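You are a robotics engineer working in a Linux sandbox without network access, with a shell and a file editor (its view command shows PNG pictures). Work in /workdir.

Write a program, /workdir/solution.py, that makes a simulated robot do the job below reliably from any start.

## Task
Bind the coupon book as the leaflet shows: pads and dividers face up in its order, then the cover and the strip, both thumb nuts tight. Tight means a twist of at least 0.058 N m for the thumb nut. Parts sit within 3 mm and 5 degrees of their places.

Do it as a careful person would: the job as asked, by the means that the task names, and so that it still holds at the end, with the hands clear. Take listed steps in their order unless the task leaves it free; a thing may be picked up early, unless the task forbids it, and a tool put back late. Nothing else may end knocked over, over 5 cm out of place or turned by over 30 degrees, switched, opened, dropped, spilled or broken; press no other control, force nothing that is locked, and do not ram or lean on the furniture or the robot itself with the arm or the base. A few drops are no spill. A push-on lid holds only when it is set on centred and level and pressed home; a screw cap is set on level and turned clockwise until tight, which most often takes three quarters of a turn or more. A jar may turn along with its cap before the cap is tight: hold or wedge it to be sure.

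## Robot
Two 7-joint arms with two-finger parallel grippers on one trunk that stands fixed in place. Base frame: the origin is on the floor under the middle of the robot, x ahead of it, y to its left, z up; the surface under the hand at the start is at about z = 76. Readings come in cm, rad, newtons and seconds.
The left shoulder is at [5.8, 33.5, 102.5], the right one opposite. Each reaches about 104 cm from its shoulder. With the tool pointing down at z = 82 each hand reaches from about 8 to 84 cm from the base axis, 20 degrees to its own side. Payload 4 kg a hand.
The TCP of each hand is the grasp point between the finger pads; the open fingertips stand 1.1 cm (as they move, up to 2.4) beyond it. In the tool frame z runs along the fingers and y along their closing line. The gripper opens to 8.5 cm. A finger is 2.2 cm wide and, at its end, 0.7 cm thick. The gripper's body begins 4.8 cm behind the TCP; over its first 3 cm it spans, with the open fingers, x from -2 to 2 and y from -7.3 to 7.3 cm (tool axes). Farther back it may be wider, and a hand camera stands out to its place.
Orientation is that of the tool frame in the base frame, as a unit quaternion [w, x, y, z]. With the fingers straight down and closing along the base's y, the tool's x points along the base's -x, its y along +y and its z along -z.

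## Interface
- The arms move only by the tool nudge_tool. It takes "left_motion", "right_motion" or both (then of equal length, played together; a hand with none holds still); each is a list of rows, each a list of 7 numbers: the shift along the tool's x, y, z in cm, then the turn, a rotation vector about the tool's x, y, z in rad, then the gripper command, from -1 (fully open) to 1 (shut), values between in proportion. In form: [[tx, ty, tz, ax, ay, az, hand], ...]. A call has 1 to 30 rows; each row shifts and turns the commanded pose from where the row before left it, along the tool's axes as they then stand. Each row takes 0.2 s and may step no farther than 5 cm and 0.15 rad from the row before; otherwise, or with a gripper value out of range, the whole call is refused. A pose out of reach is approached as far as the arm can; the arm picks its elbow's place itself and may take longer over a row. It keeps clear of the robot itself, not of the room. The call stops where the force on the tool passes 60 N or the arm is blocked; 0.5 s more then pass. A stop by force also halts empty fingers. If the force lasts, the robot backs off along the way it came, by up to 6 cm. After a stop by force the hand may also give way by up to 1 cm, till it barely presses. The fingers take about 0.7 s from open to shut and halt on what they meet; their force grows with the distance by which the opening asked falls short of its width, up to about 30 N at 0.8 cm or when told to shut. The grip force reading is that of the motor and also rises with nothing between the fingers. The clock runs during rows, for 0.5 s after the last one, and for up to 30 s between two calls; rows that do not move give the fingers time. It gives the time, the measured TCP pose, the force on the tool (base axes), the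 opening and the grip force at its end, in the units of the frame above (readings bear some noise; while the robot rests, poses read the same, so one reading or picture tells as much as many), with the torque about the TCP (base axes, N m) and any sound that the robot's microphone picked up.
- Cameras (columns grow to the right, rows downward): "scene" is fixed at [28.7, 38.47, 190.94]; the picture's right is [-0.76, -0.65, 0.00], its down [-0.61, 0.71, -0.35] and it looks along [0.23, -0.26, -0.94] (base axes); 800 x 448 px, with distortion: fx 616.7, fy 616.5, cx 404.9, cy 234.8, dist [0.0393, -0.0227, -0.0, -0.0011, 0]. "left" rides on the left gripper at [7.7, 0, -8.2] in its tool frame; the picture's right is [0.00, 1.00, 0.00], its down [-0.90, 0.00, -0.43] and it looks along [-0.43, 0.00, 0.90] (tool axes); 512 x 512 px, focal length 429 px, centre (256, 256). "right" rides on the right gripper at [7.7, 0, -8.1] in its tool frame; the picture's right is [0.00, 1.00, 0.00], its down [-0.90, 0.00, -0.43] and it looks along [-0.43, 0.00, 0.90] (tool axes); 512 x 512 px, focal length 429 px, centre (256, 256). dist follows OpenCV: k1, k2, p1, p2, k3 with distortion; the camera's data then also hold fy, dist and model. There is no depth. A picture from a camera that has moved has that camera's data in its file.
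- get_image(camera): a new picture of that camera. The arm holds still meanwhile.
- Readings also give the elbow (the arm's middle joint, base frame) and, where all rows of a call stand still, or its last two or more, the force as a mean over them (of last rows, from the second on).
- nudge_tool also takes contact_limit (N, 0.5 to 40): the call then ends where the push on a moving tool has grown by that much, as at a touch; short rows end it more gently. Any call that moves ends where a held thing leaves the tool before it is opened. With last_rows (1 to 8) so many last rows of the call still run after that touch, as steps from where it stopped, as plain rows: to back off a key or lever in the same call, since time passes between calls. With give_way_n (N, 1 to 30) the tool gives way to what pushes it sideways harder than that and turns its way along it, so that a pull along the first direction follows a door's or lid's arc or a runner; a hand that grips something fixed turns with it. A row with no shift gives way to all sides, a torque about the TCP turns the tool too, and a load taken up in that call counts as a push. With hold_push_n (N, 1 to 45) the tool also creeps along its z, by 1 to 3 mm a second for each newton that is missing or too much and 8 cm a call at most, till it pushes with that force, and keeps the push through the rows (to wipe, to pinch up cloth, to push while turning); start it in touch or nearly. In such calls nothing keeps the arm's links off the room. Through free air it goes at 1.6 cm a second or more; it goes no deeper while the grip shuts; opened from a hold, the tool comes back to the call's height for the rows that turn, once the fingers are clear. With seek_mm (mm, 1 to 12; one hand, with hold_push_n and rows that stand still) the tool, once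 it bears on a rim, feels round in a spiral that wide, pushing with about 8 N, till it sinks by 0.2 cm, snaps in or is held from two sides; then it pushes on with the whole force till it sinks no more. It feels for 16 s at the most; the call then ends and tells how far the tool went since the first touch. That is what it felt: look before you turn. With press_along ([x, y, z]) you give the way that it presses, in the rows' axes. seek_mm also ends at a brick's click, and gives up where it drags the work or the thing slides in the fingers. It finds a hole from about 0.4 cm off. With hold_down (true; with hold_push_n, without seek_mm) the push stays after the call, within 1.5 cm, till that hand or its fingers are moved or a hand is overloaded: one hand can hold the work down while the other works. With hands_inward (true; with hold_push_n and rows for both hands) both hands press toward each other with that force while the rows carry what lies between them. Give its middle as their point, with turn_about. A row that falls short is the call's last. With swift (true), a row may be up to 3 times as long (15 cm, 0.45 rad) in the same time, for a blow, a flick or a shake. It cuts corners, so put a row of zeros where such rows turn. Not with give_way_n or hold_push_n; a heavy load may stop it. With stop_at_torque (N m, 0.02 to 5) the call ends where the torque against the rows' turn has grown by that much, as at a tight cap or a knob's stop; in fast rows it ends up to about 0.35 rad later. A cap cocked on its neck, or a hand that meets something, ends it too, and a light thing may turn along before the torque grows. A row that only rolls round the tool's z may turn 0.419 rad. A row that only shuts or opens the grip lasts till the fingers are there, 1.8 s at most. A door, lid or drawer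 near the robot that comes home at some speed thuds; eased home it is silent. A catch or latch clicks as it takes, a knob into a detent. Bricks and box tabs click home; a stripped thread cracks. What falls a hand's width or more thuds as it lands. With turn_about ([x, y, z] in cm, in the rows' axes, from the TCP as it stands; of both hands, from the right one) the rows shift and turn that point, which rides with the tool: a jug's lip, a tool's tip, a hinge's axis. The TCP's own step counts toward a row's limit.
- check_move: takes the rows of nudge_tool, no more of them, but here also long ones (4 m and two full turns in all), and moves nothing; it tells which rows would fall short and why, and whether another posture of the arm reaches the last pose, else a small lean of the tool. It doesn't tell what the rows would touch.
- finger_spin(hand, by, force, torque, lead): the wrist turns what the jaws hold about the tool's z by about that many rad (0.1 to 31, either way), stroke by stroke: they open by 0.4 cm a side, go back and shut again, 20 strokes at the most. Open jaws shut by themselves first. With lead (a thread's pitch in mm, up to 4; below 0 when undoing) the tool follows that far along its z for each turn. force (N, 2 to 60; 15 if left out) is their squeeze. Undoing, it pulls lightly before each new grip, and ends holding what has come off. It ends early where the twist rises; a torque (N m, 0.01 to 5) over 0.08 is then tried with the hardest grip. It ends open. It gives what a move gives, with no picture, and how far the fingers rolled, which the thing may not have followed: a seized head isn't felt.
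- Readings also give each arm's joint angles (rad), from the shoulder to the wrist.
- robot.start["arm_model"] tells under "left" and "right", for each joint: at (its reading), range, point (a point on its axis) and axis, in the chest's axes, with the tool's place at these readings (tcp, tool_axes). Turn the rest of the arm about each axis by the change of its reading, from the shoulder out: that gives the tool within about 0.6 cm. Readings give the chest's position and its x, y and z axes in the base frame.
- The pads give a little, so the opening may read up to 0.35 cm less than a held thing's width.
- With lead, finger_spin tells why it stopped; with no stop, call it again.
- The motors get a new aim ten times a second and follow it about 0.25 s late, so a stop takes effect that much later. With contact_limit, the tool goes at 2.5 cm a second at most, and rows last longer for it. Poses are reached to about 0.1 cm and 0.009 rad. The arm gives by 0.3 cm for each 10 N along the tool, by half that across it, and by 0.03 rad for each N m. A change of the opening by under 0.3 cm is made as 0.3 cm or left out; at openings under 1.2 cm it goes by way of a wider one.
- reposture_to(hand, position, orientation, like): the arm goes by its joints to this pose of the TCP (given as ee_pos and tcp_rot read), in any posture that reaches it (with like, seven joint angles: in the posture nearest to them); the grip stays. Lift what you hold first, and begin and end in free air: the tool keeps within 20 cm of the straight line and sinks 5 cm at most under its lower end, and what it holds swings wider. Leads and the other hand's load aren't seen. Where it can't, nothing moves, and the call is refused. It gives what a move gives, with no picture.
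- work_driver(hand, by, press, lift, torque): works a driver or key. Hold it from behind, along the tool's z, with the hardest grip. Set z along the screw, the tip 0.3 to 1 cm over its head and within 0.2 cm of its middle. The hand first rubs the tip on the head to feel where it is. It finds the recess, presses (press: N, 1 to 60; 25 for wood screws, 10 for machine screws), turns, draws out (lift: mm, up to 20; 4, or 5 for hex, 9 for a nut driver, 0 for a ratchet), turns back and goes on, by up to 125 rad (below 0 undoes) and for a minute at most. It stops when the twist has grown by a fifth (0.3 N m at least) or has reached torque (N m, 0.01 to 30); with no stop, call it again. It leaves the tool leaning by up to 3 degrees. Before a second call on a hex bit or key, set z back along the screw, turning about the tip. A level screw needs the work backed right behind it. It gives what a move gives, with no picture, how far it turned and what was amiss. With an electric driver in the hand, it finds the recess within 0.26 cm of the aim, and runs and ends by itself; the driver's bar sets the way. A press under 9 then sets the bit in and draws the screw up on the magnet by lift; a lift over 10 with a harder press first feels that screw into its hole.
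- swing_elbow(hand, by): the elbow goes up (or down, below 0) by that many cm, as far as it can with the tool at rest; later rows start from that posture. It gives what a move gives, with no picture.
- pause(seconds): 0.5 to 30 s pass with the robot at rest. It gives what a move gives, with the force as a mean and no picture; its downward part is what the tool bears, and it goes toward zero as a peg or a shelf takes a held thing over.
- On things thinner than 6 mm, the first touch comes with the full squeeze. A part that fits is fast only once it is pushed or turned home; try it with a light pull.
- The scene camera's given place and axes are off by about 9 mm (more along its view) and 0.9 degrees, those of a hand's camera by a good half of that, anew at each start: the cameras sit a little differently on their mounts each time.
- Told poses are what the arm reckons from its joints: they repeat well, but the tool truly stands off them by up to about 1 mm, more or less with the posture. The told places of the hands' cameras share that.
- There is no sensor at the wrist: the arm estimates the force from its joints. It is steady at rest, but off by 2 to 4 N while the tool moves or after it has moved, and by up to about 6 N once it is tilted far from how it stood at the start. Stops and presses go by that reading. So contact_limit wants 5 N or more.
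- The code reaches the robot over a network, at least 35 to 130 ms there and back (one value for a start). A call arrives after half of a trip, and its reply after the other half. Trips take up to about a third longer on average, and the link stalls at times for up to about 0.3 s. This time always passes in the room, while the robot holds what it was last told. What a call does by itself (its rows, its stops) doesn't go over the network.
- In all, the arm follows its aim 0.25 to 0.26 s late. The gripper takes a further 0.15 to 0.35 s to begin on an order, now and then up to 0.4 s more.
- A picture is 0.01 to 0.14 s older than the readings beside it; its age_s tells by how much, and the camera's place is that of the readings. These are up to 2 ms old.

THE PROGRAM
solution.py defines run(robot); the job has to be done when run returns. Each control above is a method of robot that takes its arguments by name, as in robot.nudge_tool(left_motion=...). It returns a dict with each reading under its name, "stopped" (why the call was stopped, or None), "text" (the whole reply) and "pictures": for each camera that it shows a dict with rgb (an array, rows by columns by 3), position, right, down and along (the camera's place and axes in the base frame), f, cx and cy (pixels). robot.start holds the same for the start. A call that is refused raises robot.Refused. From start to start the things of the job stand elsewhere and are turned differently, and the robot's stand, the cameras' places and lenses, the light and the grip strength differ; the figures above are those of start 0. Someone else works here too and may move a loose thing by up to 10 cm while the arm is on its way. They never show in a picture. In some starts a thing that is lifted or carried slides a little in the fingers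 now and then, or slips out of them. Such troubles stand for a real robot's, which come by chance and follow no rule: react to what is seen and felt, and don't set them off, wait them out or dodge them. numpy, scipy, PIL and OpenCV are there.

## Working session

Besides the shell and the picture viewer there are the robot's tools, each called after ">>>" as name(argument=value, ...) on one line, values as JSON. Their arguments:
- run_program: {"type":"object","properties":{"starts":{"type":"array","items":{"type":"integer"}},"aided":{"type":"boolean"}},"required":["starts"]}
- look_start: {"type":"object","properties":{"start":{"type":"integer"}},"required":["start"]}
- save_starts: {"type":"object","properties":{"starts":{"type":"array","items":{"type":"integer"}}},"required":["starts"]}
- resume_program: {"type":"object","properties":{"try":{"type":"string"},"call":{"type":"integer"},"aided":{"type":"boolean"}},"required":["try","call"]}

Start 0 reads:
time_s: 0.0
left_ee_pos: [41.04, 64.93, 104.42]
left_tcp_rot: [0.0, 0.0, 1.0, 0.0]
left_wrist_force: [0.0, 0.0, 0.0]
left_moment: [0.0, 0.0, 0.0]
left_width: 8.52
left_grip_force: 0.0
left_joint angles: [-0.463, 0.415, 0.435, 1.367, -0.173, 1.398, -2.248]
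left_elbow: [21.09, 41.21, 140.9]
right_ee_pos: [40.26, -22.16, 110.04]
right_tcp_rot: [0.0, 0.0, 1.0, 0.0]
right_wrist_force: [0.0, 0.0, 0.0]
right_moment: [0.0, 0.0, 0.0]
right_width: 8.52
right_grip_force: 0.0
right_joint angles: [-0.641, 0.309, -1.264, 1.539, 0.295, 1.51, 2.515]
right_elbow: [15.19, -41.09, 142.69]
chest position: [0.01, -0.0, 102.48]
chest axes: [[1.0, 0.0, 0.0], [0.0, 1.0, 0.0], [0.0, 0.0, 1.0]]
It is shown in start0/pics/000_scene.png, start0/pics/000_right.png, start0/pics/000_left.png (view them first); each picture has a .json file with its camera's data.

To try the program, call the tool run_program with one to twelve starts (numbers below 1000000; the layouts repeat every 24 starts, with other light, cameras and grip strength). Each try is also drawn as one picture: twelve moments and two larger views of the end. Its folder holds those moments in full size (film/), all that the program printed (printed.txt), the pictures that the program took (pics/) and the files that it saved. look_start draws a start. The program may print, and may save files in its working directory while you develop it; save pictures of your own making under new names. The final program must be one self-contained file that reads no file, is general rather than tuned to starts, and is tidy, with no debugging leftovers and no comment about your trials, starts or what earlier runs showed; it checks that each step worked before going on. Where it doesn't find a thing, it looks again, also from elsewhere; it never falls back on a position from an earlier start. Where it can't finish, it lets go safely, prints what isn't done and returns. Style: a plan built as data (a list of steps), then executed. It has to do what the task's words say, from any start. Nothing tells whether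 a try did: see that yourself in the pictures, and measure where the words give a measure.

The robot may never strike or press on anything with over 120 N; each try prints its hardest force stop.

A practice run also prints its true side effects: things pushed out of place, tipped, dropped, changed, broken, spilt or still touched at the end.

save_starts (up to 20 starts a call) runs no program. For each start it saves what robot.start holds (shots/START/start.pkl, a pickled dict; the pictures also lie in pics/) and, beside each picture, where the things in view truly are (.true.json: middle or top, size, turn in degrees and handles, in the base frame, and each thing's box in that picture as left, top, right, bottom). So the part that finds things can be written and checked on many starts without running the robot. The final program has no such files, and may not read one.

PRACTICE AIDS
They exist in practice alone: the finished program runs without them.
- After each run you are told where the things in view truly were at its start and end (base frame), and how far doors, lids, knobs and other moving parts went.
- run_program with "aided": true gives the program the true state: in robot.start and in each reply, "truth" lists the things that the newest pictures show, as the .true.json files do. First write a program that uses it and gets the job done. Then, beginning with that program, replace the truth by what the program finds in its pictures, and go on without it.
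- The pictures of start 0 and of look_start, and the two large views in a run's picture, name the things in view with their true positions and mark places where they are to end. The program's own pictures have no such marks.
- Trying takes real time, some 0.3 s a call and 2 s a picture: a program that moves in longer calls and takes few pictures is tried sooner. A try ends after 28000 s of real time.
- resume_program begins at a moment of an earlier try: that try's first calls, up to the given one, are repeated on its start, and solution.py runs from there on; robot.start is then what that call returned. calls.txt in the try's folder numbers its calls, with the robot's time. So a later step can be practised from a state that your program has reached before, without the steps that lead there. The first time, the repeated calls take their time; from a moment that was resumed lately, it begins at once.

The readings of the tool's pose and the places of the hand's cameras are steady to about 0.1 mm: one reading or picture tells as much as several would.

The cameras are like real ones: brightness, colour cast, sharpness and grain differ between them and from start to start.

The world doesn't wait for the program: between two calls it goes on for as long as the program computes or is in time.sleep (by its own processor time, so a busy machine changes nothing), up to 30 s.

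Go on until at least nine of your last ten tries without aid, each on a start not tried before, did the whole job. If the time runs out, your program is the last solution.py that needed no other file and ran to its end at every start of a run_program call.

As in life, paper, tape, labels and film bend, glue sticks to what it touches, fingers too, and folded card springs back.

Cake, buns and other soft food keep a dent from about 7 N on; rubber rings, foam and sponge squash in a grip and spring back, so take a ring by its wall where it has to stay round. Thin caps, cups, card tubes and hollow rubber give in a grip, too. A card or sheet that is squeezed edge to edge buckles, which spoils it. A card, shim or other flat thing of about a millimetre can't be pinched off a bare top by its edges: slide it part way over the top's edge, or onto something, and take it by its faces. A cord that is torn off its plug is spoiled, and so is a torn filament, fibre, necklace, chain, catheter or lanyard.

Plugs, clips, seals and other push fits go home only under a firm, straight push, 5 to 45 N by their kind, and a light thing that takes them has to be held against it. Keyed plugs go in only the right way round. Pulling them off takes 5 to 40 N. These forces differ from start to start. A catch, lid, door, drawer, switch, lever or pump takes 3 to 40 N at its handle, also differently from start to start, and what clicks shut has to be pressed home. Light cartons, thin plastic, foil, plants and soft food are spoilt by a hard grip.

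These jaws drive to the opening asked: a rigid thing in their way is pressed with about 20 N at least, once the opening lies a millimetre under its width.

```bash
cd /workdir; ls -laR . | head -50; cat start0/pics/*.json; nproc; free -g; python3 -c "import cv2, numpy, scipy; print(cv2.__version__, numpy.__version__, scipy.__version__)"
```

```text
.:
total 16
drwxr-xr-x  4 agent agent 4096 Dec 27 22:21 .
drwxr-xr-x 22 root  root  4096 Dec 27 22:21 ..
drwxr-xr-x  2 agent agent 4096 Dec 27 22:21 pics
drwxr-xr-x  3 agent agent 4096 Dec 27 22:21 start0

./pics:
total 8
drwxr-xr-x 2 agent agent 4096 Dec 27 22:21 .
drwxr-xr-x 4 agent agent 4096 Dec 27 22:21 ..

./start0:
total 12
drwxr-xr-x 3 agent agent 4096 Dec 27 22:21 .
drwxr-xr-x 4 agent agent 4096 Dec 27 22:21 ..
drwxr-xr-x 2 agent agent 4096 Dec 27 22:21 pics

./start0/pics:
total 1420
drwxr-xr-x 2 agent agent   4096 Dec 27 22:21 .
drwxr-xr-x 3 agent agent   4096 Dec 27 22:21 ..
-rw-r--r-- 1 agent agent    193 Jan  1  1970 000_left.json
-rw-r--r-- 1 agent agent 443328 Jan  1  1970 000_left.png
-rw-r--r-- 1 agent agent    194 Jan  1  1970 000_right.json
-rw-r--r-- 1 agent agent 410778 Jan  1  1970 000_right.png
-rw-r--r-- 1 agent agent    271 Jan  1  1970 000_scene.json
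-rw-r--r-- 1 agent agent 571030 Jan  1  1970 000_scene.png
{"position": [33.44, 64.95, 112.5], "right": [-0.0004, 1.0, 0.0015], "down": [0.9024, -0.0002, 0.4309], "along": [0.4309, 0.0015, -0.9024], "f": 428.6, "cx": 256.0, "cy": 256.0, "age_s": 0.035}{"position": [32.58, -22.18, 118.27], "right": [-0.0015, 1.0, 0.0017], "down": [0.9022, 0.0006, 0.4313], "along": [0.4313, 0.0021, -0.9022], "f": 428.6, "cx": 256.0, "cy": 256.0, "age_s": 0.049}{"position": [28.7, 38.47, 190.94], "right": [-0.756, -0.6546, 0.0], "down": [-0.6134, 0.7085, -0.349], "along": [0.2284, -0.2638, -0.9371], "f": 616.7, "cx": 404.9, "cy": 234.8, "fy": 616.5, "dist": [0.0393, -0.0227, -0.0, -0.0011, 0], "model": "radial", "age_s": 0.039}2
               total        used        free      shared  buff/cache   available
Mem:               3           0           3           0           0           3
Swap:              0           0           0
4.12.0 2.3.5 1.16.1
```

View /workdir/start0/pics/000_scene.png

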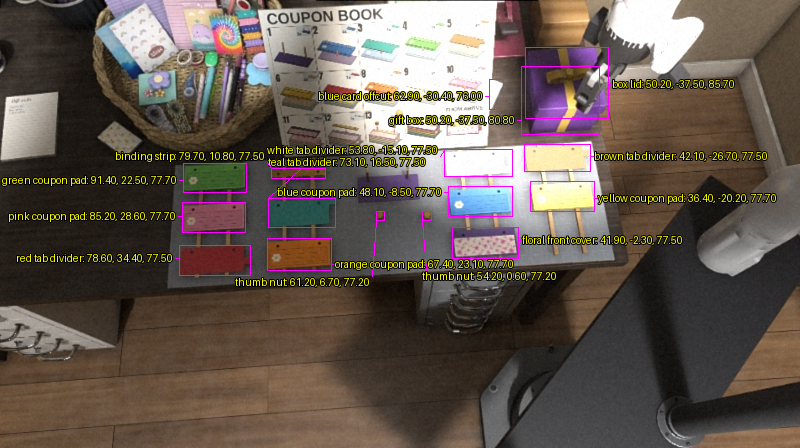

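View /workdir/start0/pics/000_right.png

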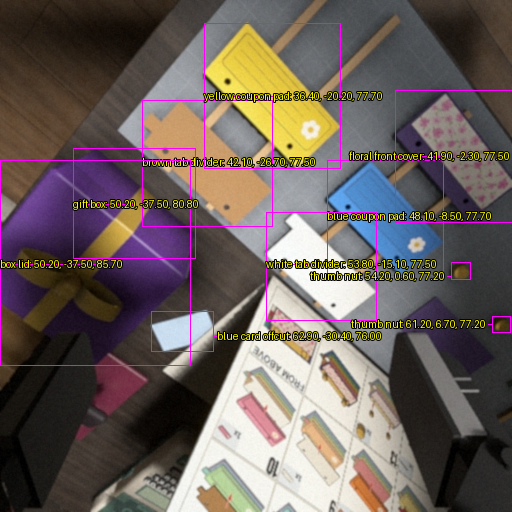

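View /workdir/start0/pics/000_left.png

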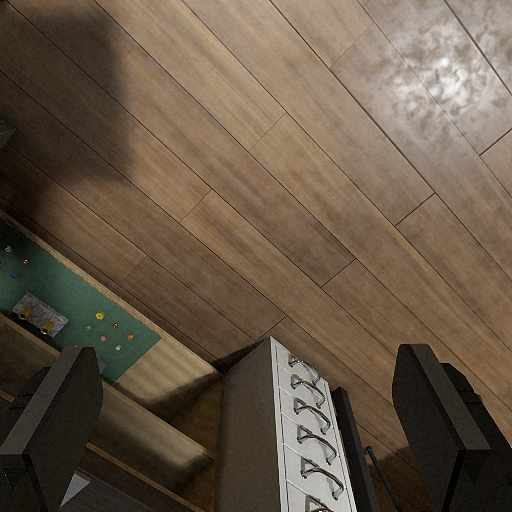

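>>> save_starts(starts=[0,1,2,3,4,5,6,7,8,9,10,11,12,13,14,15,16,17,18,19])

```text
shots/0: start.pkl, pics/000_scene.true.json, pics/000_right.true.json, pics/000_left.true.json
shots/1: start.pkl, pics/000_scene.true.json, pics/000_right.true.json, pics/000_left.true.json
shots/2: start.pkl, pics/000_scene.true.json, pics/000_right.true.json, pics/000_left.true.json
shots/3: start.pkl, pics/000_scene.true.json, pics/000_right.true.json, pics/000_left.true.json
shots/4: start.pkl, pics/000_scene.true.json, pics/000_right.true.json, pics/000_left.true.json
shots/5: start.pkl, pics/000_scene.true.json, pics/000_right.true.json, pics/000_left.true.json
shots/6: start.pkl, pics/000_scene.true.json, pics/000_right.true.json, pics/000_left.true.json
shots/7: start.pkl, pics/000_scene.true.json, pics/000_right.true.json, pics/000_left.true.json
shots/8: start.pkl, pics/000_scene.true.json, pics/000_right.true.json, pics/000_left.true.json
shots/9: start.pkl, pics/000_scene.true.json, pics/000_right.true.json, pics/000_left.true.json
shots/10: start.pkl, pics/000_scene.true.json, pics/000_right.true.json, pics/000_left.true.json
shots/11: start.pkl, pics/000_scene.true.json, pics/000_right.true.json, pics/000_left.true.json
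shots/12: start.pkl, pics/000_scene.true.json, pics/000_right.true.json, pics/000_left.true.json
shots/13: start.pkl, pics/000_scene.true.json, pics/000_right.true.json, pics/000_left.true.json
shots/14: start.pkl, pics/000_scene.true.json, pics/000_right.true.json, pics/000_left.true.json
shots/15: start.pkl, pics/000_scene.true.json, pics/000_right.true.json, pics/000_left.true.json
shots/16: start.pkl, pics/000_scene.true.json, pics/000_right.true.json, pics/000_left.true.json
shots/17: start.pkl, pics/000_scene.true.json, pics/000_right.true.json, pics/000_left.true.json
shots/18: start.pkl, pics/000_scene.true.json, pics/000_right.true.json, pics/000_left.true.json
shots/19: start.pkl, pics/000_scene.true.json, pics/000_right.true.json, pics/000_left.true.json
```

```bash
cd /workdir; ls shots shots/0 shots/0/pics; cat shots/0/pics/000_scene.true.json; python3 -c "
import pickle
d=pickle.load(open('shots/0/start.pkl','rb'))
for k,v in d.items():
    if k!='pictures': print(k,':',v)
for k,v in d['pictures'].items():
    print(k,{a:(b if a!='rgb' else b.shape) for a,b in v.items()})
"
```

```text
shots:
0
1
10
11
12
13
14
15
16
17
18
19
2
3
4
5
6
7
8
9

shots/0:
pics
start.pkl

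shots/0/pics:
000_left.json
000_left.png
000_left.true.json
000_right.json
000_right.png
000_right.true.json
000_scene.json
000_scene.png
000_scene.true.json
{"time_s": 0.0, "things": [{"name": "blue coupon pad", "centre": [48.1, -8.5, 77.7], "size": [12.0, 5.4, 0.6], "yaw": -135.0, "tilt": 0, "foot_top_z": [77.4, 78.0], "box": [448, 186, 512, 216]}, {"name": "teal tab divider", "centre": [73.1, 16.5, 77.5], "size": [13.2, 5.4, 0.2], "yaw": -135.0, "tilt": 0, "foot_top_z": [77.4, 77.6], "box": [268, 198, 335, 227]}, {"name": "green coupon pad", "centre": [91.4, 22.5, 77.7], "size": [12.0, 5.4, 0.6], "yaw": -135.0, "tilt": 0, "foot_top_z": [77.4, 78.0], "box": [183, 163, 246, 192]}, {"name": "brown tab divider", "centre": [42.1, -26.7, 77.5], "size": [13.2, 5.4, 0.2], "yaw": -135.0, "tilt": 0, "foot_top_z": [77.4, 77.6], "box": [524, 144, 590, 171]}, {"name": "yellow coupon pad", "centre": [36.4, -20.2, 77.7], "size": [12.0, 5.4, 0.6], "yaw": -135.0, "tilt": 0, "foot_top_z": [77.4, 78.0], "box": [530, 181, 594, 211]}, {"name": "red tab divider", "centre": [78.6, 34.4, 77.5], "size": [13.2, 5.4, 0.2], "yaw": -135.0, "tilt": 0, "foot_top_z": [77.4, 77.6], "box": [179, 245, 250, 275]}, {"name": "orange coupon pad", "centre": [67.4, 23.1, 77.7], "size": [12.0, 5.4, 0.6], "yaw": -135.0, "tilt": 0, "foot_top_z": [77.4, 78.0], "box": [267, 238, 331, 270]}, {"name": "white tab divider", "centre": [53.8, -15.1, 77.5], "size": [13.2, 5.4, 0.2], "yaw": -135.0, "tilt": 0, "foot_top_z": [77.4, 77.6], "box": [444, 149, 512, 176]}, {"name": "pink coupon pad", "centre": [85.2, 28.6, 77.7], "size": [12.0, 5.4, 0.6], "yaw": -135.0, "tilt": 0, "foot_top_z": [77.4, 78.0], "box": [182, 202, 245, 232]}, {"name": "floral front cover", "centre": [41.9, -2.3, 77.5], "size": [12.4, 5.6, 0.3], "yaw":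 -135.0, "tilt": 0, "foot_top_z": [77.4, 77.7], "box": [452, 227, 518, 258]}, {"name": "binding strip", "centre": [79.7, 10.8, 77.5], "size": [10.8, 1.5, 0.3], "yaw": -135.0, "tilt": 0, "foot_top_z": [77.4, 77.7], "box": [271, 168, 325, 178]}, {"name": "thumb nut", "centre": [54.2, 0.6, 77.2], "size": [1.6, 1.6, 1.2], "yaw": -37.0, "tilt": 0, "foot_top_z": [76.6, 77.8], "box": [422, 211, 431, 220]}, {"name": "thumb nut", "centre": [61.2, 6.7, 77.2], "size": [1.6, 1.6, 1.2], "yaw": 180.0, "tilt": 0, "foot_top_z": [76.6, 77.8], "box": [376, 211, 384, 220]}, {"name": "box lid", "centre": [50.2, -37.5, 85.7], "size": [13.9, 13.9, 5.2], "yaw": -135.0, "tilt": 0, "foot_top_z": [83.1, 88.3], "box": [525, 47, 608, 118]}, {"name": "gift box", "centre": [50.2, -37.5, 80.8], "size": [13.1, 13.1, 9.7], "yaw": -135.0, "tilt": 0, "foot_top_z": [76.0, 85.7], "box": [521, 66, 599, 134]}, {"name": "blue card offcut", "centre": [62.9, -30.4, 76.0], "size": [7.0, 4.0, 0.1], "yaw": -73.0, "tilt": 0, "foot_top_z": [76.0, 76.1], "box": [489, 79, 503, 109]}]}stopped : None
text : time_s: 0.0
left_ee_pos: [41.04, 64.93, 104.42]
left_tcp_rot: [0.0, 0.0, 1.0, 0.0]
left_wrist_force: [0.0, 0.0, 0.0]
left_moment: [0.0, 0.0, 0.0]
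left_width: 8.52
left_grip_force: 0.0
left_joint angles: [-0.463, 0.415, 0.435, 1.367, -0.173, 1.398, -2.248]
left_elbow: [21.09, 41.21, 140.9]
right_ee_pos: [40.26, -22.16, 110.04]
right_tcp_rot: [0.0, 0.0, 1.0, 0.0]
right_wrist_force: [0.0, 0.0, 0.0]
right_moment: [0.0, 0.0, 0.0]
right_width: 8.52
right_grip_force: 0.0
right_joint angles: [-0.641, 0.309, -1.264, 1.539, 0.295, 1.51, 2.515]
right_elbow: [15.19, -41.09, 142.69]
chest position: [0.01, -0.0, 102.48]
chest axes: [[1.0, 0.0, 0.0], [0.0, 1.0, 0.0], [0.0, 0.0, 1.0]]
time_s : 0.0
left_ee_pos : [41.04, 64.93, 104.42]
left_tcp_rot : [0.0, 0.0, 1.0, 0.0]
left_wrist_force : [0.0, 0.0, 0.0]
left_moment : [0.0, 0.0, 0.0]
left_width : 8.52
left_grip_force : 0.0
left_joint angles : [-0.463, 0.415, 0.435, 1.367, -0.173, 1.398, -2.248]
left_elbow : [21.09, 41.21, 140.9]
right_ee_pos : [40.26, -22.16, 110.04]
right_tcp_rot : [0.0, 0.0, 1.0, 0.0]
right_wrist_force : [0.0, 0.0, 0.0]
right_moment : [0.0, 0.0, 0.0]
right_width : 8.52
right_grip_force : 0.0
right_joint angles : [-0.641, 0.309, -1.264, 1.539, 0.295, 1.51, 2.515]
right_elbow : [15.19, -41.09, 142.69]
chest position : [0.01, -0.0, 102.48]
chest axes : [[1.0, 0.0, 0.0], [0.0, 1.0, 0.0], [0.0, 0.0, 1.0]]
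arm_model : {'left': {'at': [-0.46164, 0.41486, 0.43494, 1.36624, -0.17279, 1.39766, -2.24746], 'range': [[-3.05433, 3.05433], [-2.19911, 2.19911], [-3.05433, 3.05433], [0.03491, 2.53073], [-3.05433, 3.05433], [-2.04204, 2.04204], [-3.05433, 3.05433]], 'point': [[6.0, 33.0, -12.84], [5.76, 33.48, 0.0], [13.07, 37.83, 19.25], [21.14, 41.2, 38.4], [34.48, 56.79, 34.7], [41.03, 64.92, 32.88], [41.04, 64.91, 16.14]], 'axis': [[0.0, 0.0, -1.0], [-0.4454, 0.8953, 0.0], [0.3609, 0.1796, 0.9152], [-0.7492, 0.6402, 0.1698], [0.6171, 0.7678, -0.172], [-0.7794, 0.6265, 0.0004], [-0.0002, 0.0004, -1.0]], 'slides': [False, False, False, False, False, False, False], 'tcp': [41.04, 64.92, 1.93], 'tool_axes': [[-1.0, 0.0005, 0.0002], [0.0005, 1.0, 0.0004], [-0.0002, 0.0004, -1.0]]}, 'right': {'at': [-0.64123, 0.3098, -1.26432, 1.53868, 0.29531, 1.50901, 2.5145], 'range': [[-3.05433, 3.05433], [-2.19911, 2.19911], [-3.05433, 3.05433], [0.03491, 2.53073], [-3.05433, 3.05433], [-2.04204, 2.04204], [-3.05433, 3.05433]], 'point': [[6.0, -33.0, -12.84], [5.68, -33.43, 0.0], [10.44, -37.78, 20.04], [15.23, -41.11, 40.26], [31.72, -28.4, 39.16], [40.27, -22.18, 38.51], [40.26, -22.16, 21.77]], 'axis': [[0.0, 0.0, 1.0], [0.5982, 0.8014, 0.0], [-0.2443, 0.1823, -0.9524], [-0.5472, 0.7849, 0.2906], [-0.808, -0.586, 0.0614], [-0.5871, 0.8095, 0.0002], [-0.0002, -0.0004, 1.0]], 'slides': [False, False, False, False, False, False, False], 'tcp': [40.26, -22.15, 7.56], 'tool_axes': [[-1.0, -0.0004, -0.0002], [-0.0004, 1.0, 0.0004], [0.0002, 0.0004, -1.0]]}}
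scene {'position': array([ 28.7 ,  38.47, 190.94]), 'right': array([-0.756 , -0.6546,  0.    ]), 'down': array([-0.6134,  0.7085, -0.349 ]), 'along': array([ 0.2284, -0.2638, -0.9371]), 'f': 616.7, 'cx': 404.9, 'cy': 234.8, 'fy': 616.5, 'dist': array([ 0.0393, -0.0227, -0.    , -0.0011,  0.    ]), 'model': 'radial', 'age_s': 0.039, 'rgb': (448, 800, 3)}
right {'position': array([ 32.58, -22.18, 118.27]), 'right': array([-0.0015,  1.    ,  0.0017]), 'down': array([9.022e-01, 6.000e-04, 4.313e-01]), 'along': array([ 0.4313,  0.0021, -0.9022]), 'f': 428.6, 'cx': 256.0, 'cy': 256.0, 'age_s': 0.049, 'rgb': (512, 512, 3)}
left {'position': array([ 33.44,  64.95, 112.5 ]), 'right': array([-4.0e-04,  1.0e+00,  1.5e-03]), 'down': array([ 9.024e-01, -2.000e-04,  4.309e-01]), 'along': array([ 0.4309,  0.0015, -0.9024]), 'f': 428.6, 'cx': 256.0, 'cy': 256.0, 'age_s': 0.035, 'rgb': (512, 512, 3)}
```

>>> save_starts(starts=[20,21,22,23,24,25,26,27])

```text
shots/20: start.pkl, pics/000_scene.true.json, pics/000_right.true.json, pics/000_left.true.json
shots/21: start.pkl, pics/000_scene.true.json, pics/000_right.true.json, pics/000_left.true.json
shots/22: start.pkl, pics/000_scene.true.json, pics/000_right.true.json, pics/000_left.true.json
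shots/23: start.pkl, pics/000_scene.true.json, pics/000_right.true.json, pics/000_left.true.json
shots/24: start.pkl, pics/000_scene.true.json, pics/000_right.true.json, pics/000_left.true.json
shots/25: start.pkl, pics/000_scene.true.json, pics/000_right.true.json, pics/000_left.true.json
shots/26: start.pkl, pics/000_scene.true.json, pics/000_right.true.json, pics/000_left.true.json
shots/27: start.pkl, pics/000_scene.true.json, pics/000_right.true.json, pics/000_left.true.json
```

```bash
cd /workdir; mkdir -p tmp; cat > mont.py <<'E'
import pickle, numpy as np, cv2, sys
def load(s): return pickle.load(open(f'shots/{s}/start.pkl','rb'))
for k in range(0,28,6):
    ims=[]
    for s in range(k,k+6):
        if s>27: ims.append(np.zeros((448,800,3),np.uint8)); continue
        im=load(s)['pictures']['scene']['rgb'][:,:,::-1].copy()
        cv2.putText(im,str(s),(5,440),0,1,(0,255,0),2)
        ims.append(im)
    cv2.imwrite(f'tmp/m{k}.png',np.vstack([np.hstack(ims[i:i+2]) for i in (0,2,4)]))
im=load(0)['pictures']['scene']['rgb'][:,:,::-1]
cv2.imwrite('tmp/a.png',cv2.resize(im[0:290,160:630],None,fx=3.5,fy=3.5,interpolation=cv2.INTER_CUBIC))
E
python3 mont.py
```

```text
(no output)
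```

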